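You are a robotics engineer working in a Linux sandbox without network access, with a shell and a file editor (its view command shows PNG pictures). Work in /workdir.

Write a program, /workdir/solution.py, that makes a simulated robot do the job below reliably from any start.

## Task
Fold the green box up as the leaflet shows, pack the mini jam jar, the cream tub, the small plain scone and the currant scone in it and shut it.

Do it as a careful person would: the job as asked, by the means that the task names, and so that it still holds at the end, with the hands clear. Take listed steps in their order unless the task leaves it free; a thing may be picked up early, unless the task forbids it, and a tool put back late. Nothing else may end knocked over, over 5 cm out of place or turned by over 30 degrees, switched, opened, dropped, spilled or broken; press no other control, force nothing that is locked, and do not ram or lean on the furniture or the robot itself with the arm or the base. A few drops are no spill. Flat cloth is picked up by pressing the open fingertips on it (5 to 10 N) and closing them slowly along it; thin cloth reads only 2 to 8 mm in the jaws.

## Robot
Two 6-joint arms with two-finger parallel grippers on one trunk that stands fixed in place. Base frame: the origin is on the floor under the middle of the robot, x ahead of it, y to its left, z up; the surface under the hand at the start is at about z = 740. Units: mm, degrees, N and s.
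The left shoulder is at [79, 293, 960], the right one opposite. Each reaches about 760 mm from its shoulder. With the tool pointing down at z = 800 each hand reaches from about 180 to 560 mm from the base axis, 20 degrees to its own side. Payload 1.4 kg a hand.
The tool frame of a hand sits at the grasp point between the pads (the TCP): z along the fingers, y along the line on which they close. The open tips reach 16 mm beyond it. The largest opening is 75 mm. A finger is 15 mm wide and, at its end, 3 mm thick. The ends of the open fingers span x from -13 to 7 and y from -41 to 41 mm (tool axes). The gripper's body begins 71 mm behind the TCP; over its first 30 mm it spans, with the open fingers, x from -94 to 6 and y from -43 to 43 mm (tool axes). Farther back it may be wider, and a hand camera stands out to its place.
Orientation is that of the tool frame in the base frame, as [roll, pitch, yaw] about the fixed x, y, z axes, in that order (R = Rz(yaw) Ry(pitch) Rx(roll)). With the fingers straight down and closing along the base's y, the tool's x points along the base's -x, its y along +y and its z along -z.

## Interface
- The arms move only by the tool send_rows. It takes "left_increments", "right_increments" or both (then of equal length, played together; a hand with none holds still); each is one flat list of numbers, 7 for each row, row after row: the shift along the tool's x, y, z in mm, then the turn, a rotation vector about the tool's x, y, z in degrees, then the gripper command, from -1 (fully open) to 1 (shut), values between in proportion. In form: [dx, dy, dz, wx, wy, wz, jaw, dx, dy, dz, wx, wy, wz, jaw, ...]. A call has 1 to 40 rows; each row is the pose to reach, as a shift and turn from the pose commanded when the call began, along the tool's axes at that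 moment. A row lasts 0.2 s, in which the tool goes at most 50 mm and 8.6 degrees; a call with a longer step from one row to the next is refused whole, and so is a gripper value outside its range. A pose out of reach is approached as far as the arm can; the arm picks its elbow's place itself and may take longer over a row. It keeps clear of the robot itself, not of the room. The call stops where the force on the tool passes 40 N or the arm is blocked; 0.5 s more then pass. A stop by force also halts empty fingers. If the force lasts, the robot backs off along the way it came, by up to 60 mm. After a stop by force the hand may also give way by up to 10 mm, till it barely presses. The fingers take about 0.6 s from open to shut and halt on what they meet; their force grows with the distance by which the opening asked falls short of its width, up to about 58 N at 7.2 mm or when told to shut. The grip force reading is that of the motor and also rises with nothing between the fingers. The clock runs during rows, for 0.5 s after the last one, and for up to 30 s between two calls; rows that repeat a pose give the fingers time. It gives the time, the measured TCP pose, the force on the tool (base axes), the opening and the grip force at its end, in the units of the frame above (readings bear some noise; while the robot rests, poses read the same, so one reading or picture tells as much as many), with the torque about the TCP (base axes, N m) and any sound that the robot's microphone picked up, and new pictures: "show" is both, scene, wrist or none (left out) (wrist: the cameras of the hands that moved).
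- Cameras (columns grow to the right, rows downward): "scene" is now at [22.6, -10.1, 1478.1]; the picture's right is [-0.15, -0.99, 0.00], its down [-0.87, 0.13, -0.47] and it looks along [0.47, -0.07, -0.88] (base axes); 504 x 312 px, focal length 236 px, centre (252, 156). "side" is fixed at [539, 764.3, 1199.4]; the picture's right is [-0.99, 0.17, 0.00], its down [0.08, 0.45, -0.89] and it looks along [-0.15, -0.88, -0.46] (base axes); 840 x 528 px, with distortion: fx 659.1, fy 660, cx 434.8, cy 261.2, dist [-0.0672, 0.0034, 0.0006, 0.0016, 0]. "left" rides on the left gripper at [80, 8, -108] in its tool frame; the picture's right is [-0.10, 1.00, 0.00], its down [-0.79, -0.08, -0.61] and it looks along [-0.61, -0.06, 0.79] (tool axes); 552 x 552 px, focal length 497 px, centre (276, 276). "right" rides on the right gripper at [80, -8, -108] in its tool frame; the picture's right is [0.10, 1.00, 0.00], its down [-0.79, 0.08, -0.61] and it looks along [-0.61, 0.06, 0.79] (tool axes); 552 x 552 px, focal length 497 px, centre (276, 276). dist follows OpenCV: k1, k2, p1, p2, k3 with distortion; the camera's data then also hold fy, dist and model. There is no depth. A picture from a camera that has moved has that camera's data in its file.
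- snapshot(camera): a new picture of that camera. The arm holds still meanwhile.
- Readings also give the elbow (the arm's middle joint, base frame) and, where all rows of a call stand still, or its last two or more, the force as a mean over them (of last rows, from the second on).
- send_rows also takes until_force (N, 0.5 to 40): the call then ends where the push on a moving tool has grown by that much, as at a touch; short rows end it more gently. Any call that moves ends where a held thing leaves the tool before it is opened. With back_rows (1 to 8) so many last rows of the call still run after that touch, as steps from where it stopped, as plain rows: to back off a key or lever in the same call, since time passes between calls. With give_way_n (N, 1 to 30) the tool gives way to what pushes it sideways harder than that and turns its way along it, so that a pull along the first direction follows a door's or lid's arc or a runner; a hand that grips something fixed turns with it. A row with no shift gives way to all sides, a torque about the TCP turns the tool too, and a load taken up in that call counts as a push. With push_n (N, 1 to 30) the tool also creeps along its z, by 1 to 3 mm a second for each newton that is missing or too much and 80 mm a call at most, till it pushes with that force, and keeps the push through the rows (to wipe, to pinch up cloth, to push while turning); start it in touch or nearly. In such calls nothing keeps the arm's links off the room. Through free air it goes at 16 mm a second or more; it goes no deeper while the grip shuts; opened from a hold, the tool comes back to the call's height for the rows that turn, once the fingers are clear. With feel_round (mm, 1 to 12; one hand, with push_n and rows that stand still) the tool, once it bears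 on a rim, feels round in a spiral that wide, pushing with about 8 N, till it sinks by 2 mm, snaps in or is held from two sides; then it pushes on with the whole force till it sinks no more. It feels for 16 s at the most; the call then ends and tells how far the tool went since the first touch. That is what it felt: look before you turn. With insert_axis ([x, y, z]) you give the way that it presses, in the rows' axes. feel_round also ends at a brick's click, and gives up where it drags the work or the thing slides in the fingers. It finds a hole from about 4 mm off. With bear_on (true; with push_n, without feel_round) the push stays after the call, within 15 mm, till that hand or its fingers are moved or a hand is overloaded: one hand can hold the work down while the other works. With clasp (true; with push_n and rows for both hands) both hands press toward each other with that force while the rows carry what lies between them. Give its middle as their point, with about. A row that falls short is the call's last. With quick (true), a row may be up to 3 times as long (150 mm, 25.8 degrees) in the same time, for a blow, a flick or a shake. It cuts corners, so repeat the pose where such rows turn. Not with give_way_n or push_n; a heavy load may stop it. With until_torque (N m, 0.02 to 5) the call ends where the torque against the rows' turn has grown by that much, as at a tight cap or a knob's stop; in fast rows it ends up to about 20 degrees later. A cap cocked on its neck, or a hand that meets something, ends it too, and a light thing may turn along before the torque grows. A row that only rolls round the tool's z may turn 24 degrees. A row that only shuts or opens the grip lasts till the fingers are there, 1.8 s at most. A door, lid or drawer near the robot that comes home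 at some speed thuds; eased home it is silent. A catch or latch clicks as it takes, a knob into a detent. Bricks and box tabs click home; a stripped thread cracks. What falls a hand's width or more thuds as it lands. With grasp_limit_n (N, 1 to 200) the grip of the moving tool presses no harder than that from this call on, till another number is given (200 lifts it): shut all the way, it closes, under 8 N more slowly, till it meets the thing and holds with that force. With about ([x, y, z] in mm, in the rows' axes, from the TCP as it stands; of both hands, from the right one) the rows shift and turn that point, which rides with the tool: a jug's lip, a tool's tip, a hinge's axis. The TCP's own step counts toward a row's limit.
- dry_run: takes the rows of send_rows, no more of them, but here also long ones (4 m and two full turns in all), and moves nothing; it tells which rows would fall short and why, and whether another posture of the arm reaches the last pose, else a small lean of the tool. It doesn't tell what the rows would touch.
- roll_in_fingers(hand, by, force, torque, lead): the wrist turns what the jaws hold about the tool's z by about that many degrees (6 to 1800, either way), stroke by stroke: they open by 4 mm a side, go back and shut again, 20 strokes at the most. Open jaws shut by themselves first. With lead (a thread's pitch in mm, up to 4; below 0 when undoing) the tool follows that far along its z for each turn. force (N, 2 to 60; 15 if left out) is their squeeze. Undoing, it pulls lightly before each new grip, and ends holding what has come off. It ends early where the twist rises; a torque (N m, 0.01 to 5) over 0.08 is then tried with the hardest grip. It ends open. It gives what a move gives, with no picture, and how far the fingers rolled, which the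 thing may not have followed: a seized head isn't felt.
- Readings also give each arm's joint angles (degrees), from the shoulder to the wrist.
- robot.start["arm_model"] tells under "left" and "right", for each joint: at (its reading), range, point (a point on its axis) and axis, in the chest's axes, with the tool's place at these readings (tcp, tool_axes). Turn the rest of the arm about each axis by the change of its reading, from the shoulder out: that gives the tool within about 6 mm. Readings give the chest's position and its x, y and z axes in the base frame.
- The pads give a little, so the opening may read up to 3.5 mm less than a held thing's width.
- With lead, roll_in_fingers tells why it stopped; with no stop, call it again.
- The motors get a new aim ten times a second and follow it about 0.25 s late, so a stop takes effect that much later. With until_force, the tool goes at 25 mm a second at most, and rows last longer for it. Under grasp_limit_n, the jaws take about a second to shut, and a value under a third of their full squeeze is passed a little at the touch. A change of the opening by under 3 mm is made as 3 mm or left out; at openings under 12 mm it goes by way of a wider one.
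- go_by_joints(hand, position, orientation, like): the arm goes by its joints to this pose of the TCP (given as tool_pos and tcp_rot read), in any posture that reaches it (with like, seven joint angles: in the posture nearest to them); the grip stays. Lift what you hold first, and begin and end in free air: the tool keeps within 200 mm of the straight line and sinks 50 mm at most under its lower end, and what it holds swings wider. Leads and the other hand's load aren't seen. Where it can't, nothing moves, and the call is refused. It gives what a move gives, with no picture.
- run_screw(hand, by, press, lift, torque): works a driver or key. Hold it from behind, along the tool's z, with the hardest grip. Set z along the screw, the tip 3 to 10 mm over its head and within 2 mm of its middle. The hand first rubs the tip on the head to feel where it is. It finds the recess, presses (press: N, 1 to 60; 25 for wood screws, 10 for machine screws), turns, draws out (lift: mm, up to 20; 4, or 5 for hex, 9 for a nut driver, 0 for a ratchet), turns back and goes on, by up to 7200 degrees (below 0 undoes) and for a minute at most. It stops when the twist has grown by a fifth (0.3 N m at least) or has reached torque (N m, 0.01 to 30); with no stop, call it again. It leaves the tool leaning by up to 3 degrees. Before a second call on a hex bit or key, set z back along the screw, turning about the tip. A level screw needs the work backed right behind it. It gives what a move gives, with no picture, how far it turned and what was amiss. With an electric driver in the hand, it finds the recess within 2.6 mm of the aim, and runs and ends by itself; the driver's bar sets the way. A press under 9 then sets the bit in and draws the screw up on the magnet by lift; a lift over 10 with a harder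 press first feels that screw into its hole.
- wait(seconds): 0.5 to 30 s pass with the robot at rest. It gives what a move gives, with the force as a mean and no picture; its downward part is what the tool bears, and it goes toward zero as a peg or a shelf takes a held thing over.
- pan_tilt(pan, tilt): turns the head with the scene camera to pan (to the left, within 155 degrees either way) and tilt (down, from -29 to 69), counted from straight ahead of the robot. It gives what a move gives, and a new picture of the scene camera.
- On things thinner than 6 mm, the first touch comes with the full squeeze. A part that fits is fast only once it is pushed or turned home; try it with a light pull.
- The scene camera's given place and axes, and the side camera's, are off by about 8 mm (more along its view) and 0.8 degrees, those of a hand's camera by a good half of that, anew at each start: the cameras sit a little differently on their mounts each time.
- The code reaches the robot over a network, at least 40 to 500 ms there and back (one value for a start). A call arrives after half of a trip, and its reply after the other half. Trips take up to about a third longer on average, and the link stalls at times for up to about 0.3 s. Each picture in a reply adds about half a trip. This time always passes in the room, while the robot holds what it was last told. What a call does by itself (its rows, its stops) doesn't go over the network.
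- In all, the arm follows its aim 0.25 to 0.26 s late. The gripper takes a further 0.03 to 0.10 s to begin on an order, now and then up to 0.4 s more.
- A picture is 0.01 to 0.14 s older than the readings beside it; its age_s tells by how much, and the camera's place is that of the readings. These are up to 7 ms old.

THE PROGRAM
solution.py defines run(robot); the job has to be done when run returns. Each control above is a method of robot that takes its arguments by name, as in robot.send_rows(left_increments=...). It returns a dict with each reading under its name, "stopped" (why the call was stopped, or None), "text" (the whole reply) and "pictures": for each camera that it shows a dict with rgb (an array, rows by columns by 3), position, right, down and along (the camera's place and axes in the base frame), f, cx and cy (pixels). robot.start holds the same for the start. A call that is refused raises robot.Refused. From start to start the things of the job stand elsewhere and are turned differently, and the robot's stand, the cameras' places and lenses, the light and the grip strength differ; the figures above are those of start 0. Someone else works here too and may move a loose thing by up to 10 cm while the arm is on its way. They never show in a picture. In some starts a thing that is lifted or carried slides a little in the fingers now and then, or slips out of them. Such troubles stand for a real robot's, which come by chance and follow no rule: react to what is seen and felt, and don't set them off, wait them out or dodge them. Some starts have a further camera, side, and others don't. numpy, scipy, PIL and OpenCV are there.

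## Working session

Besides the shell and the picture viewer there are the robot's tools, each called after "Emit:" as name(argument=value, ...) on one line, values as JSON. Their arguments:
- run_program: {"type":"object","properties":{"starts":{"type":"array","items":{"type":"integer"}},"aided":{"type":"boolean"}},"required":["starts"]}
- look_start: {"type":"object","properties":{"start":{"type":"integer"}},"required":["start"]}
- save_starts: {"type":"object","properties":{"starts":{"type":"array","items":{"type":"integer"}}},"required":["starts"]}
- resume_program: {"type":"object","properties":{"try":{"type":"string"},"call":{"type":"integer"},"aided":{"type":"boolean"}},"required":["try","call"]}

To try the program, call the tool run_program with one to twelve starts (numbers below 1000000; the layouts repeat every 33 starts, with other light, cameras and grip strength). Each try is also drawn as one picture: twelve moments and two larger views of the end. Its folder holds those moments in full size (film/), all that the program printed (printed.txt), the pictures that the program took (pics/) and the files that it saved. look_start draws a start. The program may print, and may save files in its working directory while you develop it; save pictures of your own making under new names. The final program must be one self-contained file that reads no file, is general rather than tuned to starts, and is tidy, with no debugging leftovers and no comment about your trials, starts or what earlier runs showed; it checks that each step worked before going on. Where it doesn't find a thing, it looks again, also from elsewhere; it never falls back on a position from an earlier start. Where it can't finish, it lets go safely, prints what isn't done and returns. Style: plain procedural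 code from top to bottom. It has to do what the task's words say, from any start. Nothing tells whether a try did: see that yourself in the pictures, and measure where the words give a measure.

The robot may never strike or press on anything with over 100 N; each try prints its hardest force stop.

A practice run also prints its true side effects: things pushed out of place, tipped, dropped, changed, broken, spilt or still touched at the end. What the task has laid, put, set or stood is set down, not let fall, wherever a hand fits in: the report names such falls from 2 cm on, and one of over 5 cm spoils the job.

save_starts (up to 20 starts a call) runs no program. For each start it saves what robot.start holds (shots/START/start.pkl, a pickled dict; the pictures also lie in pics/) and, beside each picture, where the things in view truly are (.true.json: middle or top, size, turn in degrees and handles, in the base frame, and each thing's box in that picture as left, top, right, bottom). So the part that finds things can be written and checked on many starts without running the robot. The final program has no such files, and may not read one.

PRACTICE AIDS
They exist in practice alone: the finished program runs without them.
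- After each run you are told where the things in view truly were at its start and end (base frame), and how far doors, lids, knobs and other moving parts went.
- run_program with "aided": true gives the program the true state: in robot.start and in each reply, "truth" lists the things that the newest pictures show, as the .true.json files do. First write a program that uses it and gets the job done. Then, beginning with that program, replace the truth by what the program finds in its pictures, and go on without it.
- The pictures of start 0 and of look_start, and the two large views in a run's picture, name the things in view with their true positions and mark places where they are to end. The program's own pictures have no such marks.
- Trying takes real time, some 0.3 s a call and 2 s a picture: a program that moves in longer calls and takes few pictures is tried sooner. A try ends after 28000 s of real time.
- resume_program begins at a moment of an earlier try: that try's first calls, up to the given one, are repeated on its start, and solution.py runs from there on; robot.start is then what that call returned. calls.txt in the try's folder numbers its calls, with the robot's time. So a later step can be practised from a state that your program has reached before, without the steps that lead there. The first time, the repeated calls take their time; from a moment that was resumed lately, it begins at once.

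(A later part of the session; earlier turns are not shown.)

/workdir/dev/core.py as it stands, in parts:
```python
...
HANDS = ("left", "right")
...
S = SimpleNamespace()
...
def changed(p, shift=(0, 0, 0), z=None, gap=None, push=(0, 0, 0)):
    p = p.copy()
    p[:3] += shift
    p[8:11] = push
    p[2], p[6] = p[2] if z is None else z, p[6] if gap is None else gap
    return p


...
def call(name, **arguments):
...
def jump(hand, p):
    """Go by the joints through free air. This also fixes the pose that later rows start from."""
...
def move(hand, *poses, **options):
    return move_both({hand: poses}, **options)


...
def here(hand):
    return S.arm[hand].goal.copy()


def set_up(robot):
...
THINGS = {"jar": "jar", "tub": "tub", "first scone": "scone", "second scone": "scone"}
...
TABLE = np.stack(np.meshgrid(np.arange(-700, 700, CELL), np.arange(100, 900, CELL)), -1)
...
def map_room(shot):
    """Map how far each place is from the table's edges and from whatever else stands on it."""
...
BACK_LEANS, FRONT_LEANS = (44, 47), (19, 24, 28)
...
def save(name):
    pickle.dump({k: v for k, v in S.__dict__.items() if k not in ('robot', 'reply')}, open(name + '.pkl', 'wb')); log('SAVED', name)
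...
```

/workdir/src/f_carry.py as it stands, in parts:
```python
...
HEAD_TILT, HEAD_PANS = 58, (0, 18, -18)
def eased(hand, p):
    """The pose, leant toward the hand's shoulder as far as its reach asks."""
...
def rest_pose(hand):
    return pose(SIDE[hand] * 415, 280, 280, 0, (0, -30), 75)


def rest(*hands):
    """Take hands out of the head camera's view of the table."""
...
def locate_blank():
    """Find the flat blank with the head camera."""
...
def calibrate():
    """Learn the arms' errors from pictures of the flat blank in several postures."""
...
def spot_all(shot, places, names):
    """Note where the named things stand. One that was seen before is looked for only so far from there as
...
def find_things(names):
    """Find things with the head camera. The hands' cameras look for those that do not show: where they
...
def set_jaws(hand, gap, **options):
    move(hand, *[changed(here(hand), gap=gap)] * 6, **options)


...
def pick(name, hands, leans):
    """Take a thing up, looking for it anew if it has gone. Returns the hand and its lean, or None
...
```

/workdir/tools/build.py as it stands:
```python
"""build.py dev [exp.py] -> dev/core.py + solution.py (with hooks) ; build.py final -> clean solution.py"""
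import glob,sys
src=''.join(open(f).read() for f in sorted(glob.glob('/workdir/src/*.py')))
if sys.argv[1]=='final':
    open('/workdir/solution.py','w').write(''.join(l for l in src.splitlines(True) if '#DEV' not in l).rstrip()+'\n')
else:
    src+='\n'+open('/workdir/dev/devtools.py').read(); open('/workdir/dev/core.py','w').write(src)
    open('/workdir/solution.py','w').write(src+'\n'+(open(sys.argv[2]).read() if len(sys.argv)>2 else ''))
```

```bash
cd /workdir; for n in 110 111 112 113 114 116; do echo == $n; d=runs/${n}_start683; sed -n '/^def run(robot):/,$p' $d/solution.py | tail -28 | cut -c1-170; grep -v -E 'carry|spotted|filled' $d/log.txt | cut -c1-200 | head -14; done 2>&1 | head -230
```

```text
== 110
    pickle.dump(dict(x=S.x, cov=S.cov, arm=S.arm, shots=light, scans=scans, truth=truth_now(), where=where(), packed=S.packed), open(f'study/{S.calls:03d}.pkl', 'wb'))
def load_study(path):
    global robot_mask
    d = pickle.load(open(path, 'rb')); S.x, S.cov, S.arm, S.packed = d['x'], d['cov'], d['arm'], d['packed']; shots = []
    for l in d['shots']:
        shot = SimpleNamespace(camera=l['camera'], rgb=cv2.imdecode(l['png'], -1), hidden=cv2.imdecode(l['hidden'], -1), f=l['f'], centre=l['centre'], given=l['given'], j
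        aim_camera(shot); add_colours(shot); shots.append(shot)
    return d, shots

def show(tag):
    log(tag, 'gap', S.reply['left_finger_gap'], S.reply['left_grasp_force'], 'err', (tip('left') - here('left')[:3]).round(1), S.reply['left_force'])
def run(robot):
    restore(robot, '/workdir/runs/107_start683/cal.pkl')
    name, hand = 'first scone', 'left'
    S.arm[hand].goal[6] = g = 35.9
    show('start')
    place = np.array([-664., 340])
    _, _, yaw, _ = best_grasp(name, place, [hand], [22])
    p = grasp_pose(place, yaw, 22)
    for height in (66, 100, 160):
        poses = route(hand, changed(p, z=height), height)
        if all(crowding(hand, changed(q, gap=50), name) < 8 for q in poses[1:-2]):
            break
    for q in poses + [changed(p, 12 * Z), changed(p, -Z)]:
        move(hand, changed(q, gap=g), step=22, spin=5); show(q[:4].round())
        call('snapshot', camera='left')
    set_jaws(hand, 59, grasp_limit_n=200)
    move(hand, changed(here(hand), z=60), step=20)
#31 start gap 38.4 6.0 err [  87.2  344.  -227.5] [-1.0, 0.0, -1.8]
#32 [-415.  280.  280.    0.] gap 38.4 5.8 err [  86.8  343.9 -221.6] [8.0, 0.5, -0.8]
#34 [-465.  292.  237.   10.] gap 38.4 5.5 err [  88.3  335.2 -222.4] [-9.1, -0.5, 0.9]
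#36 STOP <module>/run None ["left hand out of reach, approached as far as the arm can: row 1 (row 1: the arm can't take that pose from this posture; short by 4.0 mm and 1.0 degrees)"]
#36 [-515.  304.  194.   21.] gap 38.4 5.6 err [  91.8  338.  -214.6] [-5.5, -1.9, 0.6]
#38 STOP <module>/run None ['left hand out of reach, approached as far as the arm can: row 1 (row 1: the arm is stretched; short by 10.0 mm and 1.0 degrees)']
#38 [-565.  316.  152.   31.] gap 36.2 1.8 err [ 102.   323.6 -216.7] [-5.3, -2.9, 3.7]
#40 STOP <module>/run None ['left hand out of reach, approached as far as the arm can: row 1 (row 1: the arm is stretched; short by 17.0 mm and 3.0 degrees)']
#40 [-614.  328.  109.   42.] gap 36.7 4.7 err [ 114.7  330.9 -190.2] [-2.3, -1.5, 3.9]
#42 STOP <module>/run None ['left hand out of reach, approached as far as the arm can: row 1 (row 1: the arm is stretched; short by 18.0 mm and 3.0 degrees)']
#42 [-664.  340.   66.   52.] gap 36.7 4.2 err [ 128.5  319.5 -186.9] [-8.3, -3.0, 5.0]
#44 STOP <module>/run None ['left hand out of reach, approached as far as the arm can: row 1 (row 1: the arm is stretched; short by 17.0 mm and 3.0 degrees)']
#44 [-664.  340.   66.   52.] gap 36.7 4.5 err [ 143.1  318.7 -169.6] [-2.7, -2.0, 3.6]
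#46 STOP <module>/run None ['left hand out of reach, approached as far as the arm can: row 1 (row 1: the arm is stretched; short by 11.0 mm and 1.0 degrees)']
== 111
def run(robot):
    restore(robot, '/workdir/runs/107_start683/cal.pkl')
    name, hand = 'first scone', 'left'
    for h in HANDS: take_stock(h)
    S.arm[hand].goal[6] = g = 35.9
    jump(hand, here(hand))
    log('start', reading(), here(hand).round())
    place = np.array([-330., 624])
    p = grasp_pose(place, 3, 22)
    far = grasp_pose(np.array([-300., 400]), 3, 22)
    out = []
    for q in (changed(far, z=66), changed(far, z=24), changed(far, z=12)):
        move(hand, changed(q, gap=g), step=22, spin=5); out.append(reading())
    log(out)
    set_jaws(hand, 59, grasp_limit_n=200); move(hand, changed(here(hand), z=60), step=20)
    for limit in (1, 2, 3, 1, 2, 3, 1, 2, 3, 2, 2, 2, 3, 3, 4, 4, 4):
        call('snapshot', camera='left')
        c = [t['centre'] for n, t in TRUTH.items() if 'plain' in n]
        p = grasp_pose(np.array([-300., 400]), 3, 22)
        move(hand, changed(p, z=58), step=12); move(hand, p, step=12)
        set_jaws(hand, 0, grasp_limit_n=limit)
        out = [f"{S.reply['left_finger_gap']}/{S.reply['left_grasp_force']}"]
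        g = max(S.reply['left_finger_gap'] - 2.5, 0)
        for q in (changed(p, z=58), changed(p, (60, 120, 0), z=66), changed(p, z=24), changed(p, z=11)):
            move(hand, changed(q, gap=g), step=22, spin=5)
            out.append(f"{S.reply['left_finger_gap']}/{S.reply['left_grasp_force']}")
        log(limit, out, c)
        set_jaws(hand, 59, grasp_limit_n=200); move(hand, changed(here(hand), z=60, gap=75), step=20)
#33 start 38.4/6.1 [-328.  624.   53.    3.    1.  -21.   36.    0.    0.    0.    0.    0.]
#39 ['37.2/6.7', '37.2/6.0', '37.2/6.2']
#49 1 ['45.1/0.5', '45.1/0.4', '45.1/0.4', '45.1/0.4', '45.1/0.4'] [[400.0, 293.0, 761.0]]
#59 2 ['40.1/2.8', '40.1/3.9', '40.1/3.2', '40.1/3.4', '40.1/3.4'] [[401.0, 295.0, 761.0]]
#69 3 ['41.5/1.9', '41.5/2.4', '41.5/1.8', '41.5/1.9', '41.5/2.3'] [[403.0, 296.0, 761.0]]
#79 1 ['40.8/2.9', '40.8/2.2', '40.8/2.4', '40.8/3.2', '40.8/2.3'] [[400.0, 295.0, 761.0]]
#89 2 ['41.3/2.0', '41.3/2.0', '41.3/1.5', '41.3/2.4', '41.3/1.7'] [[398.0, 294.0, 761.0]]
#99 3 ['40.3/3.3', '40.3/3.4', '40.3/3.3', '40.3/2.8', '40.3/3.0'] [[399.0, 293.0, 761.0]]
#109 1 ['40.8/2.7', '40.8/2.2', '40.8/2.4', '40.8/2.0', '40.8/2.3'] [[400.0, 293.0, 761.0]]
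#119 2 ['41.3/1.8', '41.3/2.2', '41.3/1.5', '41.3/1.9', '41.3/2.0'] [[399.0, 294.0, 761.0]]
#129 3 ['38.2/5.3', '38.2/5.3', '38.2/4.8', '38.2/5.0', '38.2/5.0'] [[398.0, 293.0, 761.0]]
#139 2 ['39.6/16.9', '37.7/0.1', '37.7/0.1', '37.4/0.6', '37.4/0.3'] [[400.0, 293.0, 761.0]]
#149 2 ['36.2/2.5', '36.2/3.1', '36.2/3.1', '36.2/2.8', '36.2/2.8'] [[389.0, 293.0, 761.0]]
#159 2 ['37.0/2.9', '37.0/2.5', '37.0/2.7', '37.0/2.8', '37.0/3.1'] [[389.0, 293.0, 761.0]]
== 112
        aim_camera(shot); add_colours(shot); shots.append(shot)
    return d, shots

def rd():
    return f"{S.reply['left_finger_gap']}/{S.reply['left_grasp_force']}"
def run(robot):
    restore(robot, '/workdir/runs/107_start683/cal.pkl')
    name, hand = 'first scone', 'left'
    for h in HANDS: take_stock(h)
    S.arm[hand].goal[6] = 75
    jump(hand, here(hand))
    for key, n in (('plain', 14), ('currant', 14)):
      for k in range(n):
        limit = (200, 5)[k % 2]
        call('snapshot', camera='left')
        c = [t['centre'] for n, t in TRUTH.items() if key in n]
        if k == 0: c = [dict(plain=(620, 322), currant=(627, 425))[key]]
        lean = 22 if key == 'plain' else 32
        p = grasp_pose(np.array([-c[0][1] - 8., c[0][0] + 4.]), 3, lean)
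        travel(hand, changed(p, z=58), 70); move(hand, p, step=12)
        out = []
        for gaps in ((60, 50, 50, 47, 47, 44, 44), (41, 41, 41)):
            move(hand, *[changed(p, gap=g) for g in gaps], grasp_limit_n=limit); out.append(rd())
        for q in (changed(p, z=58), changed(p, (0, -120, 0), z=66), changed(p, z=24), changed(p, z=12)):
            move(hand, changed(q, gap=41), step=22, spin=5)
            out.append(rd())
        log(key, limit, out, c)
        set_jaws(hand, 59, grasp_limit_n=200); move(hand, changed(here(hand), z=60, gap=75), step=20)
#41 plain 200 ['43.9/1.1', '39.8/4.0', '39.8/3.9', '39.8/4.1', '39.8/4.5', '39.8/4.0'] [(620, 322)]
#47 EXTRA {'stopped in row 7 (left hand)': 'the held thing left the tool; the commanded pose is now the measured one'}
#47 STOP <module>/run stopped in row 7 (left hand): the held thing left the tool; the commanded pose is now the measured one []
#49 EXTRA {'stopped in row 3 (left hand)': 'the held thing left the tool; the commanded pose is now the measured one'}
#49 STOP <module>/run stopped in row 3 (left hand): the held thing left the tool; the commanded pose is now the measured one []
#54 plain 5 ['42.7/1.8', '41.5/0.1', '41.3/0.1', '41.3/0.0', '41.3/0.1', '41.5/1.4'] [[620.0, 320.0, 761.0]]
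#61 EXTRA {'stopped in row 3 (left hand)': 'the held thing left the tool; the commanded pose is now the measured one'}
#61 STOP <module>/run stopped in row 3 (left hand): the held thing left the tool; the commanded pose is now the measured one []
#66 plain 200 ['44.4/0.7', '39.6/1.0', '39.6/1.7', '39.6/0.8', '39.6/1.2', '39.6/1.3'] [[639.0, 319.0, 761.0]]
#77 plain 5 ['42.7/0.2', '39.8/0.9', '39.8/0.6', '39.8/1.2', '39.8/0.8', '39.8/1.4'] [[637.0, 319.0, 761.0]]
#84 EXTRA {'stopped in row 3 (left hand)': 'the held thing left the tool; the commanded pose is now the measured one'}
#84 STOP <module>/run stopped in row 3 (left hand): the held thing left the tool; the commanded pose is now the measured one []
#89 plain 200 ['43.9/0.1', '39.4/1.8', '39.4/1.3', '39.4/1.2', '39.4/1.4', '39.4/2.2'] [[637.0, 317.0, 761.0]]
#96 EXTRA {'stopped in row 3 (left hand)': 'the held thing left the tool; the commanded pose is now the measured one'}
== 113
    if LOG is None: return
    os.makedirs('study', exist_ok=True)
    light = [dict(camera=s.camera, png=cv2.imencode('.png', s.rgb)[1], hidden=cv2.imencode('.png', s.hidden)[1], f=s.f, centre=s.centre, given=s.given, joints=s.joints) f
    pickle.dump(dict(x=S.x, cov=S.cov, arm=S.arm, shots=light, scans=scans, truth=truth_now(), where=where(), packed=S.packed), open(f'study/{S.calls:03d}.pkl', 'wb'))
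def load_study(path):
    global robot_mask
    d = pickle.load(open(path, 'rb')); S.x, S.cov, S.arm, S.packed = d['x'], d['cov'], d['arm'], d['packed']; shots = []
    for l in d['shots']:
        shot = SimpleNamespace(camera=l['camera'], rgb=cv2.imdecode(l['png'], -1), hidden=cv2.imdecode(l['hidden'], -1), f=l['f'], centre=l['centre'], given=l['given'], j
        aim_camera(shot); add_colours(shot); shots.append(shot)
    return d, shots

def run(robot):
    restore(robot, '/workdir/runs/107_start683/cal.pkl')
    for h in HANDS: take_stock(h)
    S.arm['left'].goal[6] = 75
    for h in HANDS: jump(h, rest_pose(h))
    find_things(THINGS)
    spots = {'first scone': [(-250, 400), (-330, 600)], 'second scone': [(-400, 380), (-420, 560)]}
    for k in range(40):
        name = list(spots)[k % 2]
        place = np.array(spots[name][k // 2 % 2], float)
        got = pick(name, ['left'], (22, 44)[k // 4 % 2:][:1]) or pick(name, ['left'], (47,))
        hand, lean = got
        p = grasp_pose(place, best_grasp(name, place, [hand], [lean])[2], lean)
        carry(hand, name, p)
        if set_down(hand, name, p): S.things[name] = place
        else: find_things([name])
#34 grasp first scone 2.8 left 3 22
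#37 close first scone [array([2.5, 6.1])] [array([-330.2,  623.8])]
#40 there first scone 0.66 0.66
#42 closed first scone 3.4 l tip [ -0.3 212.3  10.7] err [-0.7 -1.2 -1.3] F [ 1.  -0.2  0.9] gap 40.8 
#46 put first scone 3.8 l tip [-46.8 -21.7  10.7] err [-0.1 -1.8 -0.3] F [-0.9 -1.   3.6] gap 40.8 
#48 grasp second scone inf left -76 22
#48 grasp second scone 4.6 left 14 47
#50 close second scone [array([5. , 2.7])] [array([-435.3,  631.8])]
#52 there second scone 0.64 0.67
#54 closed second scone 2.2 l tip [-83.4 277.7  14. ] err [ 0.8 -1.4  2. ] F [-0.7 -0.5  2.3] gap 42.2 
#58 put second scone 1.8 l tip [-183.3   46.7   12.8] err [-0.5  1.   1.8] F [ 0.9 -1.6  5.5] gap 42.2 
#60 grasp first scone 1.7 left -8 22
#62 close first scone [array([ 0.4, -3.7])] [array([-249.6,  396.3])]
#64 there first scone 0.13 0.13
== 114
    if LOG is None: return
    os.makedirs('study', exist_ok=True)
    light = [dict(camera=s.camera, png=cv2.imencode('.png', s.rgb)[1], hidden=cv2.imencode('.png', s.hidden)[1], f=s.f, centre=s.centre, given=s.given, joints=s.joints) f
    pickle.dump(dict(x=S.x, cov=S.cov, arm=S.arm, shots=light, scans=scans, truth=truth_now(), where=where(), packed=S.packed), open(f'study/{S.calls:03d}.pkl', 'wb'))
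def load_study(path):
    global robot_mask
    d = pickle.load(open(path, 'rb')); S.x, S.cov, S.arm, S.packed = d['x'], d['cov'], d['arm'], d['packed']; shots = []
    for l in d['shots']:
        shot = SimpleNamespace(camera=l['camera'], rgb=cv2.imdecode(l['png'], -1), hidden=cv2.imdecode(l['hidden'], -1), f=l['f'], centre=l['centre'], given=l['given'], j
        aim_camera(shot); add_colours(shot); shots.append(shot)
    return d, shots

def run(robot):
    restore(robot, '/workdir/runs/107_start683/cal.pkl')
    for h in HANDS: take_stock(h)
    S.arm['left'].goal[6] = 75
    for h in HANDS: jump(h, rest_pose(h))
    find_things(THINGS)
    spots = {'first scone': [(-250, 400), (-330, 600)], 'second scone': [(-400, 380), (-420, 560)]}
    for k in range(40):
        name = list(spots)[k % 2]
        place = np.array(spots[name][k // 2 % 2], float)
        got = pick(name, ['left'], (22, 44)[k // 4 % 2:][:1]) or pick(name, ['left'], (47,))
        hand, lean = got
        p = grasp_pose(place, best_grasp(name, place, [hand], [lean])[2], lean)
        carry(hand, name, p)
        if set_down(hand, name, p): S.things[name] = place
        else: find_things([name])
#34 grasp first scone 2.8 left 3 22
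#37 close first scone [array([1.7, 6.2])] [array([-330.4,  623.3])]
#40 there first scone 0.69 0.69
#42 closed first scone 4.1 l tip [ -1.1 210.7   9.3] err [-0.4 -2.5 -2.7] F [ 0.  -4.9  0.7] gap 40.6 
#46 put first scone 4.2 l tip [-47.6 -23.    9.4] err [-0.1 -3.3 -1.6] F [-0.9 -0.6  3.9] gap 40.6 
#48 grasp second scone inf left -76 22
#48 grasp second scone 4.6 left 14 47
#50 close second scone [array([5. , 4.2])] [array([-435.3,  633.3])]
#52 there second scone 0.65 0.67
#54 closed second scone 4.1 l tip [-81.8 279.6  14.5] err [ 1.2 -0.5  2.5] F [ 0.1 -2.7  1.3] gap 39.8 
#58 put second scone 4.8 l tip [-183.3   48.3   14.4] err [-1.4  2.4  3.4] F [ 1.3 -0.4  7.5] gap 39.8 
#60 grasp first scone 1.7 left -8 22
#62 close first scone [array([ 0.6, -3.6])] [array([-249.4,  396.4])]
#64 there first scone 0.28 0.28
== 116
ASK, LIMIT = 41, 3
def rd(hand): return f"{S.reply[hand+'_finger_gap']}/{S.reply[hand+'_grasp_force']}"
def grip(hand, name, p):
    move(hand, p, step=12)
    set_jaws(hand, ASK, grasp_limit_n=LIMIT)
    OUT[:] = [rd(hand)]
    return True
OUT = []
def run(robot):
    restore(robot, '/workdir/runs/107_start683/cal.pkl')
    for h in HANDS: take_stock(h)
    S.arm['left'].goal[6] = 75
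    for h in HANDS: jump(h, rest_pose(h))
    find_things(THINGS)
```

```bash
cd /workdir && cat tools/x.sh; cat exp/e30.py; cat exp/e29.py | head -50; sed -n '/^def pack/,/^def /p' src/h_shut.py | head -90; sed -n '/^def do_job/,$p' src/h_shut.py | head -80; grep -n '^def ' src/h_shut.py src/f_carry.py; grep -n 'KINDS =' -A3 src/*.py
```

```text
#!/bin/bash
# x.sh [exp.py] : build dev solution (src + dev hooks + optional experiment that redefines run)
cd /workdir; python3 tools/build.py dev $1
GRIPS["scone"] = (41.5, 2.4)
def run(robot):
    restore(robot, '/workdir/runs/139_start2241/packed3.pkl')
    for h in HANDS: take_stock(h)
    S.arm['left'].goal[6] = 75
    hand, name = 'left', 'second scone'
    move(hand, changed(here(hand), z=170))
    for h in HANDS: jump(h, rest_pose(h))
    def rd(r): return f"{r['left_finger_gap']}/{r['left_grasp_force']}"
    home, out = S.things[name].copy(), []
    for k in range(24):
        yaw, lean = 96, 28
        travel(hand, viewpoint(hand, np.r_[S.things[name], 30], 150, yaw, sight=(-45, 0, 124)))
        S.things[name] = spot_closely(hand, name)
        p = grasp_pose(S.things[name], yaw, lean)
        travel(hand, changed(p, z=58), 100)
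        move(hand, p, step=12)
        t, n = S.reply['clock'], S.calls
        set_jaws(hand, GRIPS["scone"][0], grasp_limit_n=GRIPS["scone"][1])
        a, n = f"{S.reply['clock'] - t:.1f}s " + rd(S.reply) + '*' * (S.calls - n - 1), S.calls
        kept = bring(hand, changed(p, z=LIFTED), step=12)
        out.append(a + '>' + rd(S.reply) + '*' * (S.calls - n - 1) + ('' if kept else 'LOST'))
        set_down(hand, name, grasp_pose(home, yaw, lean)); S.things[name] = home
        rest(hand)
    print(*out, sep=' | ')
_tip, _ONCE = tip, []
def tip(hand):
    import traceback
    f = traceback.extract_stack()[-2]
    if f.name == 'pack_next' and '> 63' in f.line and not _ONCE:
        _ONCE.append(1); return _tip(hand) + 20 * Z
    return _tip(hand)
def run(robot):
    restore(robot, '/workdir/runs/139_start2241/packed3.pkl')
    for h in HANDS: take_stock(h)
    S.arm['left'].goal[6] = 75
    move('left', changed(here('left'), z=170))
    for h in HANDS: jump(h, rest_pose(h))
    global SLOTS_IN_BOX
    SLOTS_IN_BOX = SLOTS_IN_BOX[3:]
    pack(); shut()
    print(''.join(l[:170] + '\n' for l in open('log.txt').read().split('\n') if any(w in l for w in ('FOUL', 'put', 'closed', 'filled', 'carry', 'STOP', 'spotted'))))
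def pack_next(slot, leans):
    """Put the handiest of the things that are still out at a place in the box. Returns its name, or None if
    it has stayed outside. It crosses the wall with room to spare, as it may have slid down in the fingers."""
    waiting = [name for name in THINGS if name not in S.packed]
    find_things(waiting)
    costs = {name: [best_grasp(name, S.things[name], HANDS, row)[0] for row in (leans, FRONT_LEANS)]
             for name in waiting}
    name = min(waiting, key=lambda n: 2 * costs[n][0] - min(costs[n][1], 15))
    held = pick(name, HANDS, leans) if costs[name][0] < 20 else None
    if held is None:
        park(name, 1000 * (np.linalg.norm(TABLE - S.x[BOX][:2], axis=2) < 250))
        return None
    hand, lean = held
    side = np.sign(to_box(tip(hand))[0])
    beside, edge, over, p = (grasp_pose(place, 0, lean, z=z) for place, z in (
        ((side * 225, -25), 66), ((side * 165, -25), 112), ((slot[0], min(slot[1], -5)), 112),
        (slot, TIPS_UP + CARD)))
    over[4] = p[4] = -8 * np.round(slot[0] / 45)
    p[2] += KINDS[THINGS[name]][0] * sin(abs(p[4]))
    if carry(hand, name, on_box(beside)):
        study([take("scene")])
    beside, edge, over, p = map(on_box, (beside, edge, over, p))
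    bring(hand, edge, over)
    if bring(hand, changed(p, z=54), step=12) and tip(hand)[2] > 63:
        log("FOUL", tip(hand))  #DEV
        bring(hand, over, edge, beside)
        put_back()
        return None
    if set_down(hand, name, p):
        move(hand, changed(over, gap=here(hand)[6]), changed(beside, z=140), step=25)
    return name


def filled(slot):
def pack():
    rest()
    glance()
    for slot, leans in SLOTS_IN_BOX:
        for _ in range(6):
            name = pack_next(slot, leans)
            if filled(slot) and name:
                break
        else:
            raise Failed("the things could not be put in the box")
        S.things[name] = on_box(pose(*slot, 0))[:2]
        S.packed.append(name)
        save(f"packed{len(S.packed)}")  #DEV


# ---------------------------------------------------------------- wings, tuck flap and lid

def tuck_grip(hand, lid, tuck, gap=0, force=0):
src/h_shut.py:8:def pack_next(slot, leans):
src/h_shut.py:41:def filled(slot):
src/h_shut.py:50:def pack():
src/h_shut.py:67:def tuck_grip(hand, lid, tuck, gap=0, force=0):
src/h_shut.py:75:def hold_tuck(hand):
src/h_shut.py:93:def leave_tuck(hand, gap=40):
src/h_shut.py:98:def fold_wing(hand):
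src/h_shut.py:122:def fold_wings():
src/h_shut.py:139:def press_side(hand):
src/h_shut.py:147:def crush_tuck(hand):
src/h_shut.py:170:def cage_pose(hand, lid, tuck, effort=0, slack=0):
src/h_shut.py:183:def lid_pose(hand, angle, lean, force=0, gap=75):
src/h_shut.py:189:def enter_tuck(hand):
src/h_shut.py:212:def press_lid(hand):
src/h_shut.py:219:def lift_lid(hand):
src/h_shut.py:237:def close_lid():
src/h_shut.py:257:def lid_is_shut():
src/h_shut.py:266:def shut():
src/h_shut.py:275:def withdraw(hand):
src/h_shut.py:284:def run(robot):
src/f_carry.py:6:def eased(hand, p):
src/f_carry.py:17:def line(start, end, step):
src/f_carry.py:21:def route(hand, p, height):
src/f_carry.py:27:def travel(hand, p, height=175):
src/f_carry.py:36:def rest_pose(hand):
src/f_carry.py:40:def rest(*hands):
src/f_carry.py:51:def end_room(spheres):
src/f_carry.py:56:def viewpoint(hand, target, height, yaw, lean=(0, 0), sight=(-78, 0, 124)):
src/f_carry.py:73:def head_shot(pan):
src/f_carry.py:83:def look_from(hand, point, height, yaw, lean):
src/f_carry.py:97:def locate_blank():
src/f_carry.py:112:def calibrate():
src/f_carry.py:136:def square(middle, half, cell):
src/f_carry.py:141:def spot_all(shot, places, names):
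src/f_carry.py:160:def search(spots, missing):
src/f_carry.py:174:def find_things(names):
src/f_carry.py:192:def spot_closely(hand, name):
src/f_carry.py:204:def still_there(hand, name):
src/f_carry.py:212:def grasp_pose(place, yaw, lean, gap=75, z=TIPS_UP):
src/f_carry.py:218:def crowding(hand, p, name):
src/f_carry.py:238:def best_grasp(name, place, hands, leans, tried=()):
src/f_carry.py:251:def set_jaws(hand, gap, **options):
src/f_carry.py:255:def holds(hand):
src/f_carry.py:270:def bring(hand, *poses, step=22):
src/f_carry.py:283:def grip(hand, name, p):
src/f_carry.py:297:def pick(name, hands, leans):
src/f_carry.py:322:def laden_crowding(hand, name, p):
src/f_carry.py:329:def carry(hand, name, p):
src/f_carry.py:347:def set_down(hand, name, p):
src/f_carry.py:359:def put_back():
src/f_carry.py:383:def blank_crowding(box, margin):
src/f_carry.py:390:def choose_sites():
src/f_carry.py:404:def next_stage(box, site):
src/f_carry.py:418:def in_the_way(site, margin):
src/f_carry.py:431:def parking_place(name, tolls, hand, lean):
src/f_carry.py:450:def park(name, tolls):
src/f_carry.py:470:def clear_site(site):
src/f_carry.py:485:def stroke(hand, a, b, most_lean):
src/f_carry.py:496:def drag(goal):
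src/f_carry.py:522:def bring_blank(site):
src/f_carry.py:534:def get_ready():
src/e_find.py:4:KINDS = {"jar": (21.5, 30, 42), "tub": (26, 30, 35), "scone": (24.5, 20, 34)}
src/e_find.py-5-THINGS = {"jar": "jar", "tub": "tub", "first scone": "scone", "second scone": "scone"}
src/e_find.py-6-CELL = 4.0
src/e_find.py-7-TABLE = np.stack(np.meshgrid(np.arange(-700, 700, CELL), np.arange(100, 900, CELL)), -1)
```

```bash
cd /workdir && sed -n '284,330p' src/h_shut.py; sed -n '534,570p' src/f_carry.py; sed -n '/^def plan_rows/,/^def move_both/p' src/c_move.py; cat exp/e22.py | head -30
```

```text
def run(robot):
    set_up(robot)
    steps = {"laid out": get_ready, "folded": fold_box, "packed": pack, "shut": shut}
    try:
        for name, step in list(steps.items()):
            step()
            del steps[name]
            save(name.replace(" ", "_"))  #DEV
    except (Failed, robot.Refused) as trouble:
        print(f"Not done: the box is not {', '.join(steps)}. Reason: {trouble}.")
        note_failure()  #DEV
        for hand in HANDS:
            try:
                withdraw(hand)
            except (Failed, robot.Refused):
                print(f"The {hand} hand could not get clear.")
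def get_ready():
    """Look round, learn the arms' errors, and lay the blank out with room about it."""
    for hand in HANDS:
        jump(hand, rest_pose(hand))
    call("pan_tilt", pan=0, tilt=HEAD_TILT)
    calibrate()
    shot = locate_blank()
    spot_all(shot, TABLE, THINGS)
    map_room(shot)
    find_things(THINGS)
    map_room(shot)
    choose_sites()
    site = S.sites["first ear"]
    log("site", S.sites)  #DEV
    save("cal")  #DEV
    bring_blank(site)
    calibrate()
    bring_blank(site)
    clear_site(site)


def plan_rows(hand, poses, step, spin):
    """Rows along straight lines through the poses, led so as to make up for the joints' friction.
    Fast ones slow down at the end, or the soft arm would swing."""
    arm = S.arm[hand]
    joints, way, rows = arm.joints, arm.way, []
    for number, (start, end) in enumerate(zip([arm.goal, *poses], poses)):
        (a, a_axes), (b, b_axes) = tool_pose(start), tool_pose(end)
        swing = np.linalg.norm(turn_vector(b_axes @ a_axes.T))
        length = np.linalg.norm(b - a) + 2.5 * np.linalg.norm(end[8:11] - start[8:11])
        count = int(max(length / step, max(swing, abs(end[3] - start[3])) / spin)) + 1
        slowing = number == len(poses) - 1 and length > 30 and step > 19
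        for share in 1 - np.linspace(1, 0, count * (1 + slowing) + 1)[1:] ** (1 + slowing):
            p = start + (end - start) * share
            solved = nearest_joints(hand, p, joints)
            points, axes = chain(hand, solved, arm_errors(hand))[2:4]
            levers = p[:3] - p[11] * tool_pose(p)[1][:, 2] - points
            solved = solved + np.degrees(np.cross(axes, levers) @ p[8:11] / STIFFNESS)
            solved = np.clip(solved, arm.limits[:, 0] + 1.5, arm.limits[:, 1] - 1.5)
            way, joints = np.clip(way + (solved - joints) / 0.1, -1, 1), solved
            command = chain(hand, joints + SERVO_BIAS + (FRICTION_LAG + BACKLASH) * way)[:2]
            last = rows[-1][0] if rows else arm.command
            shift, swing = command[0] - last[0], turn_vector(command[1] @ last[1].T)
            parts = int(max(np.linalg.norm(shift) / 49, np.linalg.norm(swing) / 8.5)) + 1
            rows += [((last[0] + shift * i / parts, turn(swing * i / parts) @ last[1]), p, joints, way, number)
                     for i in range(1, parts + 1)]
        note_room(hand, end)  #DEV
    return rows


def move_both(paths, step=30, spin=6, again=True, **options):
ASK, LIMIT = 41, 3
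def rd(hand): return f"{S.reply[hand+'_finger_gap']}/{S.reply[hand+'_grasp_force']}"
def grip(hand, name, p):
    move(hand, p, step=12)
    set_jaws(hand, ASK, grasp_limit_n=LIMIT)
    OUT[:] = [rd(hand)]
    return True
OUT = []
def run(robot):
    restore(robot, '/workdir/runs/107_start683/cal.pkl')
    for h in HANDS: take_stock(h)
    S.arm['left'].goal[6] = 75
    for h in HANDS: jump(h, rest_pose(h))
    find_things(THINGS)
    spots = {'first scone': [(-250, 400), (-330, 600)], 'second scone': [(-400, 380), (-420, 560)]}
    for k in range(36):
        name = list(spots)[k % 2]
        place = np.array(spots[name][k // 2 % 2], float)
        got = pick(name, ['left'], (22, 44)[k // 4 % 2:][:1]) or pick(name, ['left'], (47,))
        hand, lean = got
        p = grasp_pose(place, best_grasp(name, place, [hand], [lean])[2], lean)
        q = here(hand)
        for r in (changed(q, z=66), changed(p, z=66), changed(q, z=66), changed(p, z=66), changed(p, z=24), changed(p, z=11)):
            ok = move(hand, changed(r, gap=ASK), step=22 if r[2] > 30 else 10, spin=5, again=False); OUT.append(rd(hand) + ('' if ok else 'STOP'))
            if S.reply[hand+'_finger_gap'] < 43 and S.reply[hand+'_grasp_force'] < 1: break
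        log('RES', name[0], ' '.join(OUT))
        set_jaws(hand, 59, grasp_limit_n=200); move(hand, eased(hand, changed(here(hand), z=66)), step=20)
        S.things[name] = place
```

```bash
cd /workdir && cat > solution.py <<'E'
def run(robot):
    def go(gaps, limit=200):
        rows = [x for g in gaps for x in (0, 0, 0, 0, 0, 0, 1 - g / 37.5)]
        r = robot.send_rows(left_increments=rows, right_increments=rows, grasp_limit_n=limit)
        return f"{r['left_finger_gap']},{r['right_finger_gap']}" + ("*" if r["stopped"] else "")
    def trial(tag, n, *stages):
        out = []
        for _ in range(n):
            go([75] * 3)
            out.append(">".join(go(*s) for s in stages))
        print(tag, " | ".join(out))
    trial("lim41.5", 6, ([41.5] * 6, 3))
    trial("lim44", 5, ([44] * 6, 3))
    trial("pos44", 3, ([44] * 4, 200))
    trial("pos47.5>44.3", 3, ([47.5] * 4, 200), ([44.3] * 3, 200))
    trial("pos50>44", 3, ([50] * 4, 200), ([44] * 3, 200))
    trial("pos47.5>lim44.3", 3, ([47.5] * 4, 200), ([44.3] * 3, 3))
    trial("pos49>lim43", 3, ([49] * 4, 200), ([43] * 3, 3))
    trial("pos47.5>20N44.3", 3, ([47.5] * 4, 20), ([44.3] * 3, 20))
E
```

```text
(no output)
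```

Emit:
run_program(starts=[3027,3034,2243], aided=true)

```text
start 3027: the program ran to its end; ended at 132 s after 73 calls; force stops 0; side effects: none; picture: runs/153_start3027/film.png
truly, at the start (base frame, mm): green box middle [396.0, -3.0, 741.0], turned -83.0 degrees; mini jam jar middle [533.0, -450.0, 761.0], turned -31.0 degrees; green box inside top [400.0, -3.0, 743.0], turned -83.0 degrees; cream tub middle [476.0, -316.0, 757.0], turned -110.0 degrees; small plain scone middle [584.0, 181.0, 760.0], turned 50.0 degrees; currant scone middle [527.0, 287.0, 758.0], turned -121.0 degrees; green box left front ear middle [288.0, 112.0, 741.0], turned to -0.0 degrees (shut 90.0, open 0.0); green box right front ear middle [319.0, -141.0, 741.0], turned to -0.0 degrees (shut 90.0, open 0.0); green box left outer wall middle [380.0, 132.0, 741.0], turned to -0.0 degrees (shut 90.0, open 0.0); green box left wall top middle [375.0, 168.0, 741.0], turned to 0.0 degrees (shut 90.0, open 0.0); green box left inner wall middle [371.0, 204.0, 741.0], turned to 0.0 degrees (shut 90.0, open 0.0); green box right outer wall middle [413.0, -139.0, 741.0], turned to -0.0 degrees (shut 90.0, open 0.0); green box front wall middle [302.0, -15.0, 741.0], turned to 0.0 degrees (shut 90.0, open 0.0); green box right wall top middle [417.0, -175.0, 741.0], turned to 0.0 degrees (shut 90.0, open 0.0); green box right inner wall middle [421.0, -211.0, 741.0], turned to 0.0 degrees (shut 90.0, open 0.0); green box left back ear middle [473.0, 134.0, 741.0], turned to 0.0 degrees (shut 90.0, open 0.0)
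truly, at the end (base frame, mm): green box middle [396.0, -3.0, 741.0], turned -83.0 degrees; mini jam jar middle [533.0, -450.0, 761.0], turned -31.0 degrees; green box inside top [400.0, -3.0, 743.0], turned -83.0 degrees; cream tub middle [476.0, -316.0, 757.0], turned -110.0 degrees; small plain scone middle [584.0, 181.0, 760.0], turned 50.0 degrees; currant scone middle [527.0, 287.0, 758.0], turned -121.0 degrees; green box left front ear middle [288.0, 112.0, 741.0], turned to -0.0 degrees (shut 90.0, open 0.0); green box right front ear middle [319.0, -141.0, 741.0], turned to -0.0 degrees (shut 90.0, open 0.0); green box left outer wall middle [380.0, 132.0, 741.0], turned to -0.0 degrees (shut 90.0, open 0.0); green box left wall top middle [375.0, 168.0, 741.0], turned to 0.0 degrees (shut 90.0, open 0.0); green box left inner wall middle [371.0, 204.0, 741.0], turned to 0.0 degrees (shut 90.0, open 0.0); green box right outer wall middle [413.0, -139.0, 741.0], turned to -0.0 degrees (shut 90.0, open 0.0); green box front wall middle [302.0, -15.0, 741.0], turned to 0.0 degrees (shut 90.0, open 0.0); green box right wall top middle [417.0, -175.0, 741.0], turned to 0.0 degrees (shut 90.0, open 0.0); green box right inner wall middle [421.0, -211.0, 741.0], turned to 0.0 degrees (shut 90.0, open 0.0); green box left back ear middle [473.0, 134.0, 741.0], turned to 0.0 degrees (shut 90.0, open 0.0)
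truly, parts that move: green box left front ear turns from 90 (shut) to 0 (open) degrees: -0 at the start, -0 to -0 on the way, -0 at the end; green box right front ear turns from 90 (shut) to 0 (open) degrees: -0 at the start, -0 to -0 on the way, -0 at the end; green box left outer wall turns from 90 (shut) to 0 (open) degrees: -0 at the start, -0 to -0 on the way, -0 at the end; green box left wall top turns from 90 (shut) to 0 (open) degrees: 0 at the start, 0 to 0 on the way, 0 at the end; green box left inner wall turns from 90 (shut) to 0 (open) degrees: 0 at the start, 0 to 0 on the way, 0 at the end; green box right outer wall turns from 90 (shut) to 0 (open) degrees: -0 at the start, -0 to -0 on the way, -0 at the end; green box front wall turns from 90 (shut) to 0 (open) degrees: 0 at the start, 0 to 0 on the way, 0 at the end; green box right wall top turns from 90 (shut) to 0 (open) degrees: 0 at the start, 0 to 0 on the way, 0 at the end
lim41.5 41.0,41.0 | 41.0,41.9 | 41.9,41.9 | 41.9,42.1 | 41.9,41.9 | 41.9,41.9
lim44 45.0,45.0 | 45.0,45.0 | 45.0,45.2 | 45.0,45.0 | 45.0,45.2
pos44 43.9,43.9 | 43.9,43.9 | 43.9,43.9
pos47.5>44.3 47.0,47.0>43.9,43.9 | 47.0,47.0>43.9,43.9 | 47.0,47.0>43.9,43.9
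pos50>44 50.0,50.0>43.9,43.9 | 50.0,50.0>43.9,43.9 | 50.0,50.0>43.9,43.9
pos47.5>lim44.3 47.0,47.0>43.9,43.9 | 47.0,47.0>43.0,43.0 | 47.0,47.0>43.0,43.9
pos49>lim43 49.0,49.0>43.0,43.0 | 49.0,49.0>41.9,41.9 | 49.0,49.0>41.9,41.9
pos47.5>20N44.3 47.0,47.0>43.9,43.9 | 47.0,47.0>43.9,43.9 | 47.0,47.0>43.9,43.9

start 3034: the program ran to its end; ended at 140 s after 73 calls; force stops 0; side effects: none; picture: runs/153_start3034/film.png
truly, at the start (base frame, mm): green box middle [346.0, 54.0, 741.0], turned -60.0 degrees; mini jam jar middle [538.0, -256.0, 761.0], turned -79.0 degrees; green box inside top [350.0, 56.0, 743.0], turned -60.0 degrees; cream tub middle [445.0, -400.0, 757.0], turned 22.0 degrees; small plain scone middle [571.0, 214.0, 761.0], turned 112.0 degrees; currant scone middle [382.0, 332.0, 758.0], turned 131.0 degrees; green box left back ear middle [364.0, 211.0, 741.0], turned to 0.0 degrees (shut 90.0, open 0.0); green box left outer wall middle [279.0, 173.0, 741.0], turned to 0.0 degrees (shut 90.0, open 0.0); green box left wall top middle [261.0, 204.0, 741.0], turned to 0.0 degrees (shut 90.0, open 0.0); green box left inner wall middle [243.0, 235.0, 741.0], turned to 0.0 degrees (shut 90.0, open 0.0); green box left lid wing middle [452.0, 249.0, 741.0], turned to 0.0 degrees (shut 90.0, open 0.0); green box back wall middle [428.0, 101.0, 742.0], turned to 0.0 degrees (shut 90.0, open 0.0); green box right front ear middle [328.0, -103.0, 741.0], turned to -0.0 degrees (shut 90.0, open 0.0); green box left front ear middle [202.0, 119.0, 741.0], turned to -0.0 degrees (shut 90.0, open 0.0); green box lid middle [509.0, 147.0, 741.0], turned to -0.0 degrees (shut 90.0, open 0.0); green box right wall top middle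 [432.0, -96.0, 741.0], turned to -0.0 degrees (shut 90.0, open 0.0)
truly, at the end (base frame, mm): green box middle [346.0, 54.0, 741.0], turned -60.0 degrees; mini jam jar middle [538.0, -256.0, 761.0], turned -79.0 degrees; green box inside top [350.0, 56.0, 743.0], turned -60.0 degrees; cream tub middle [445.0, -400.0, 757.0], turned 22.0 degrees; small plain scone middle [571.0, 214.0, 761.0], turned 112.0 degrees; currant scone middle [382.0, 332.0, 758.0], turned 131.0 degrees; green box left back ear middle [364.0, 211.0, 741.0], turned to 0.0 degrees (shut 90.0, open 0.0); green box left outer wall middle [279.0, 173.0, 741.0], turned to 0.0 degrees (shut 90.0, open 0.0); green box left wall top middle [261.0, 204.0, 741.0], turned to 0.0 degrees (shut 90.0, open 0.0); green box left inner wall middle [243.0, 235.0, 741.0], turned to 0.0 degrees (shut 90.0, open 0.0); green box left lid wing middle [452.0, 249.0, 741.0], turned to 0.0 degrees (shut 90.0, open 0.0); green box back wall middle [428.0, 101.0, 742.0], turned to 0.0 degrees (shut 90.0, open 0.0); green box right front ear middle [328.0, -103.0, 741.0], turned to -0.0 degrees (shut 90.0, open 0.0); green box left front ear middle [202.0, 119.0, 741.0], turned to -0.0 degrees (shut 90.0, open 0.0); green box lid middle [509.0, 147.0, 741.0], turned to -0.0 degrees (shut 90.0, open 0.0); green box right outer wall middle [414.0, -64.0, 741.0], turned to -0.0 degrees (shut 90.0, open 0.0)
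truly, parts that move: green box left back ear turns from 90 (shut) to 0 (open) degrees: 0 at the start, 0 to 0 on the way, 0 at the end; green box left outer wall turns from 90 (shut) to 0 (open) degrees: 0 at the start, 0 to 0 on the way, 0 at the end; green box left wall top turns from 90 (shut) to 0 (open) degrees: 0 at the start, 0 to 0 on the way, 0 at the end; green box left inner wall turns from 90 (shut) to 0 (open) degrees: 0 at the start, 0 to 0 on the way, 0 at the end; green box left lid wing turns from 90 (shut) to 0 (open) degrees: 0 at the start, 0 to 0 on the way, 0 at the end; green box back wall turns from 90 (shut) to 0 (open) degrees: 0 at the start, 0 to 0 on the way, 0 at the end; green box right front ear turns from 90 (shut) to 0 (open) degrees: -0 at the start, -0 to -0 on the way, -0 at the end; green box left front ear turns from 90 (shut) to 0 (open) degrees: -0 at the start, -0 to -0 on the way, -0 at the end
lim41.5 41.0,42.2 | 41.0,42.2 | 41.0,41.0 | 41.0,42.2 | 41.0,42.2 | 41.0,42.2
lim44 44.8,44.1 | 44.1,44.1 | 44.1,44.1 | 44.1,42.2 | 44.1,44.8
pos44 44.1,44.1 | 44.1,44.1 | 44.1,44.1
pos47.5>44.3 47.1,47.1>44.1,44.1 | 47.1,47.1>44.1,44.1 | 47.1,47.1>44.1,44.1
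pos50>44 50.2,50.2>44.1,44.1 | 50.2,50.2>44.1,44.1 | 50.2,50.2>44.1,44.1
pos47.5>lim44.3 47.1,47.1>42.9,42.9 | 47.1,47.1>42.9,44.1 | 47.1,47.1>42.9,42.9
pos49>lim43 49.0,49.0>42.2,42.9 | 49.0,49.0>42.2,42.2 | 49.0,49.0>42.2,42.2
pos47.5>20N44.3 47.1,47.1>44.1,44.1 | 47.1,47.1>44.1,44.1 | 47.1,47.1>44.1,44.1

start 2243: the program ran to its end; ended at 151 s after 73 calls; force stops 0; side effects: none; picture: runs/153_start2243/film.png
truly, at the start (base frame, mm): green box middle [301.0, -2.0, 741.0], turned -52.0 degrees; mini jam jar middle [311.0, -241.0, 761.0], turned 64.0 degrees; green box inside top [304.0, 0.0, 743.0], turned -52.0 degrees; cream tub middle [502.0, -240.0, 757.0], turned 9.0 degrees; small plain scone middle [474.0, 366.0, 758.0], turned -26.0 degrees; currant scone middle [373.0, 301.0, 758.0], turned -18.0 degrees; green box right front ear middle [307.0, -160.0, 741.0], turned to -0.0 degrees (shut 90.0, open 0.0); green box right outer wall middle [385.0, -109.0, 741.0], turned to 0.0 degrees (shut 90.0, open 0.0); green box right wall top middle [408.0, -138.0, 741.0], turned to 0.0 degrees (shut 90.0, open 0.0); green box front wall middle [227.0, -61.0, 741.0], turned to 0.0 degrees (shut 90.0, open 0.0); green box right inner wall middle [430.0, -166.0, 741.0], turned to 0.0 degrees (shut 90.0, open 0.0); green box left back ear middle [294.0, 155.0, 741.0], turned to 0.0 degrees (shut 90.0, open 0.0); green box right back ear middle [453.0, -44.0, 741.0], turned to 0.0 degrees (shut 90.0, open 0.0); green box left outer wall middle [216.0, 105.0, 741.0], turned to 0.0 degrees (shut 90.0, open 0.0); green box left lid wing middle [376.0, 206.0, 741.0], turned to 0.0 degrees (shut 90.0, open 0.0); green box back wall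 middle [375.0, 56.0, 741.0], turned to -0.0 degrees (shut 90.0, open 0.0)
truly, at the end (base frame, mm): green box middle [301.0, -2.0, 741.0], turned -52.0 degrees; mini jam jar middle [311.0, -241.0, 761.0], turned 64.0 degrees; green box inside top [304.0, 0.0, 743.0], turned -52.0 degrees; cream tub middle [502.0, -240.0, 757.0], turned 9.0 degrees; small plain scone middle [474.0, 366.0, 758.0], turned -26.0 degrees; currant scone middle [373.0, 301.0, 758.0], turned -18.0 degrees; green box right front ear middle [307.0, -160.0, 741.0], turned to -0.0 degrees (shut 90.0, open 0.0); green box right outer wall middle [385.0, -109.0, 741.0], turned to 0.0 degrees (shut 90.0, open 0.0); green box right wall top middle [408.0, -138.0, 741.0], turned to 0.0 degrees (shut 90.0, open 0.0); green box front wall middle [227.0, -61.0, 741.0], turned to 0.0 degrees (shut 90.0, open 0.0); green box right inner wall middle [430.0, -166.0, 741.0], turned to 0.0 degrees (shut 90.0, open 0.0); green box left back ear middle [294.0, 155.0, 741.0], turned to 0.0 degrees (shut 90.0, open 0.0); green box right back ear middle [453.0, -44.0, 741.0], turned to 0.0 degrees (shut 90.0, open 0.0); green box left outer wall middle [216.0, 105.0, 741.0], turned to 0.0 degrees (shut 90.0, open 0.0); green box left lid wing middle [376.0, 206.0, 741.0], turned to 0.0 degrees (shut 90.0, open 0.0); green box back wall middle [375.0, 56.0, 741.0], turned to -0.0 degrees (shut 90.0, open 0.0)
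truly, parts that move: green box right front ear turns from 90 (shut) to 0 (open) degrees: -0 at the start, -0 to -0 on the way, -0 at the end; green box right outer wall turns from 90 (shut) to 0 (open) degrees: 0 at the start, 0 to 0 on the way, 0 at the end; green box right wall top turns from 90 (shut) to 0 (open) degrees: 0 at the start, 0 to 0 on the way, 0 at the end; green box front wall turns from 90 (shut) to 0 (open) degrees: 0 at the start, 0 to 0 on the way, 0 at the end; green box right inner wall turns from 90 (shut) to 0 (open) degrees: 0 at the start, 0 to 0 on the way, 0 at the end; green box left back ear turns from 90 (shut) to 0 (open) degrees: 0 at the start, 0 to 0 on the way, 0 at the end; green box right back ear turns from 90 (shut) to 0 (open) degrees: 0 at the start, 0 to 0 on the way, 0 at the end; green box left outer wall turns from 90 (shut) to 0 (open) degrees: 0 at the start, 0 to 0 on the way, 0 at the end
lim41.5 41.0,41.0 | 42.0,42.0 | 42.0,42.0 | 42.0,42.0 | 42.1,42.1 | 42.1,42.1
lim44 44.9,44.9 | 44.9,42.1 | 44.9,44.9 | 44.9,45.1 | 44.9,44.9
pos44 44.0,44.0 | 44.0,44.0 | 44.0,44.0
pos47.5>44.3 47.0,47.0>44.0,44.0 | 47.0,47.0>44.0,44.0 | 47.0,47.0>44.0,44.0
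pos50>44 50.0,50.0>44.0,44.0 | 50.0,50.0>44.0,44.0 | 50.0,50.0>44.0,44.0
pos47.5>lim44.3 47.0,47.0>43.0,44.0 | 47.0,47.0>43.0,44.0 | 47.0,47.0>43.0,43.0
pos49>lim43 49.0,49.0>42.0,42.0 | 49.0,49.0>42.0,42.0 | 49.0,49.0>42.0,42.0
pos47.5>20N44.3 47.0,47.7>44.1,44.7 | 47.0,47.9>44.1,44.0 | 47.0,47.9>44.0,44.0
```

```bash
cd /workdir && cat > exp/e31.py <<'E'
def rd(hand): return f"{S.reply[hand+'_finger_gap']}/{S.reply[hand+'_grasp_force']}" + ("*" if S.reply["stopped"] else "")
OUT, PLAN = [], []
def grip(hand, name, p):
    move(hand, p, step=12)
    for gap in PLAN:
        move(hand, *[changed(here(hand), gap=gap)] * 3, again=False, grasp_limit_n=200); OUT.append(rd(hand))
    OUT.append("|")
    for q in (changed(p, z=40), changed(p, z=100), changed(p, z=24)):
        move(hand, eased(hand, changed(q, gap=PLAN[-1])), step=12 if q[2] < 50 else 22, again=False); OUT.append(rd(hand))
    move(hand, changed(p, 2 * Z, gap=PLAN[-1]), step=4); OUT.append(rd(hand))
    set_jaws(hand, 59)
    move(hand, eased(hand, changed(here(hand), z=66, gap=75)), step=20)
    return True
def run(robot):
    set_up(robot)
    for hand in HANDS: jump(hand, rest_pose(hand))
    call("pan_tilt", pan=0, tilt=HEAD_TILT)
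    calibrate()
    shot = locate_blank()
    spot_all(shot, TABLE, THINGS)
    map_room(shot)
    find_things(THINGS)
    save("cal")
    for name in ("first scone", "second scone"):
        for plan in ((50, 47, 44), (48, 45), (44,), (50, 44), (49, 46, 43), (43,), (47, 44)):
            OUT[:], PLAN[:] = [], plan
            got = pick(name, HANDS, FRONT_LEANS) or pick(name, HANDS, (47,))
            print(name[0], plan, got, *OUT)
        rest()
E
tools/x.sh exp/e31.py; grep -n 'FRONT_LEANS *=\|FRONT_LEANS,.*=' src/*.py
```

```text
src/h_shut.py:4:BACK_LEANS, FRONT_LEANS = (44, 47), (19, 24, 28)
```

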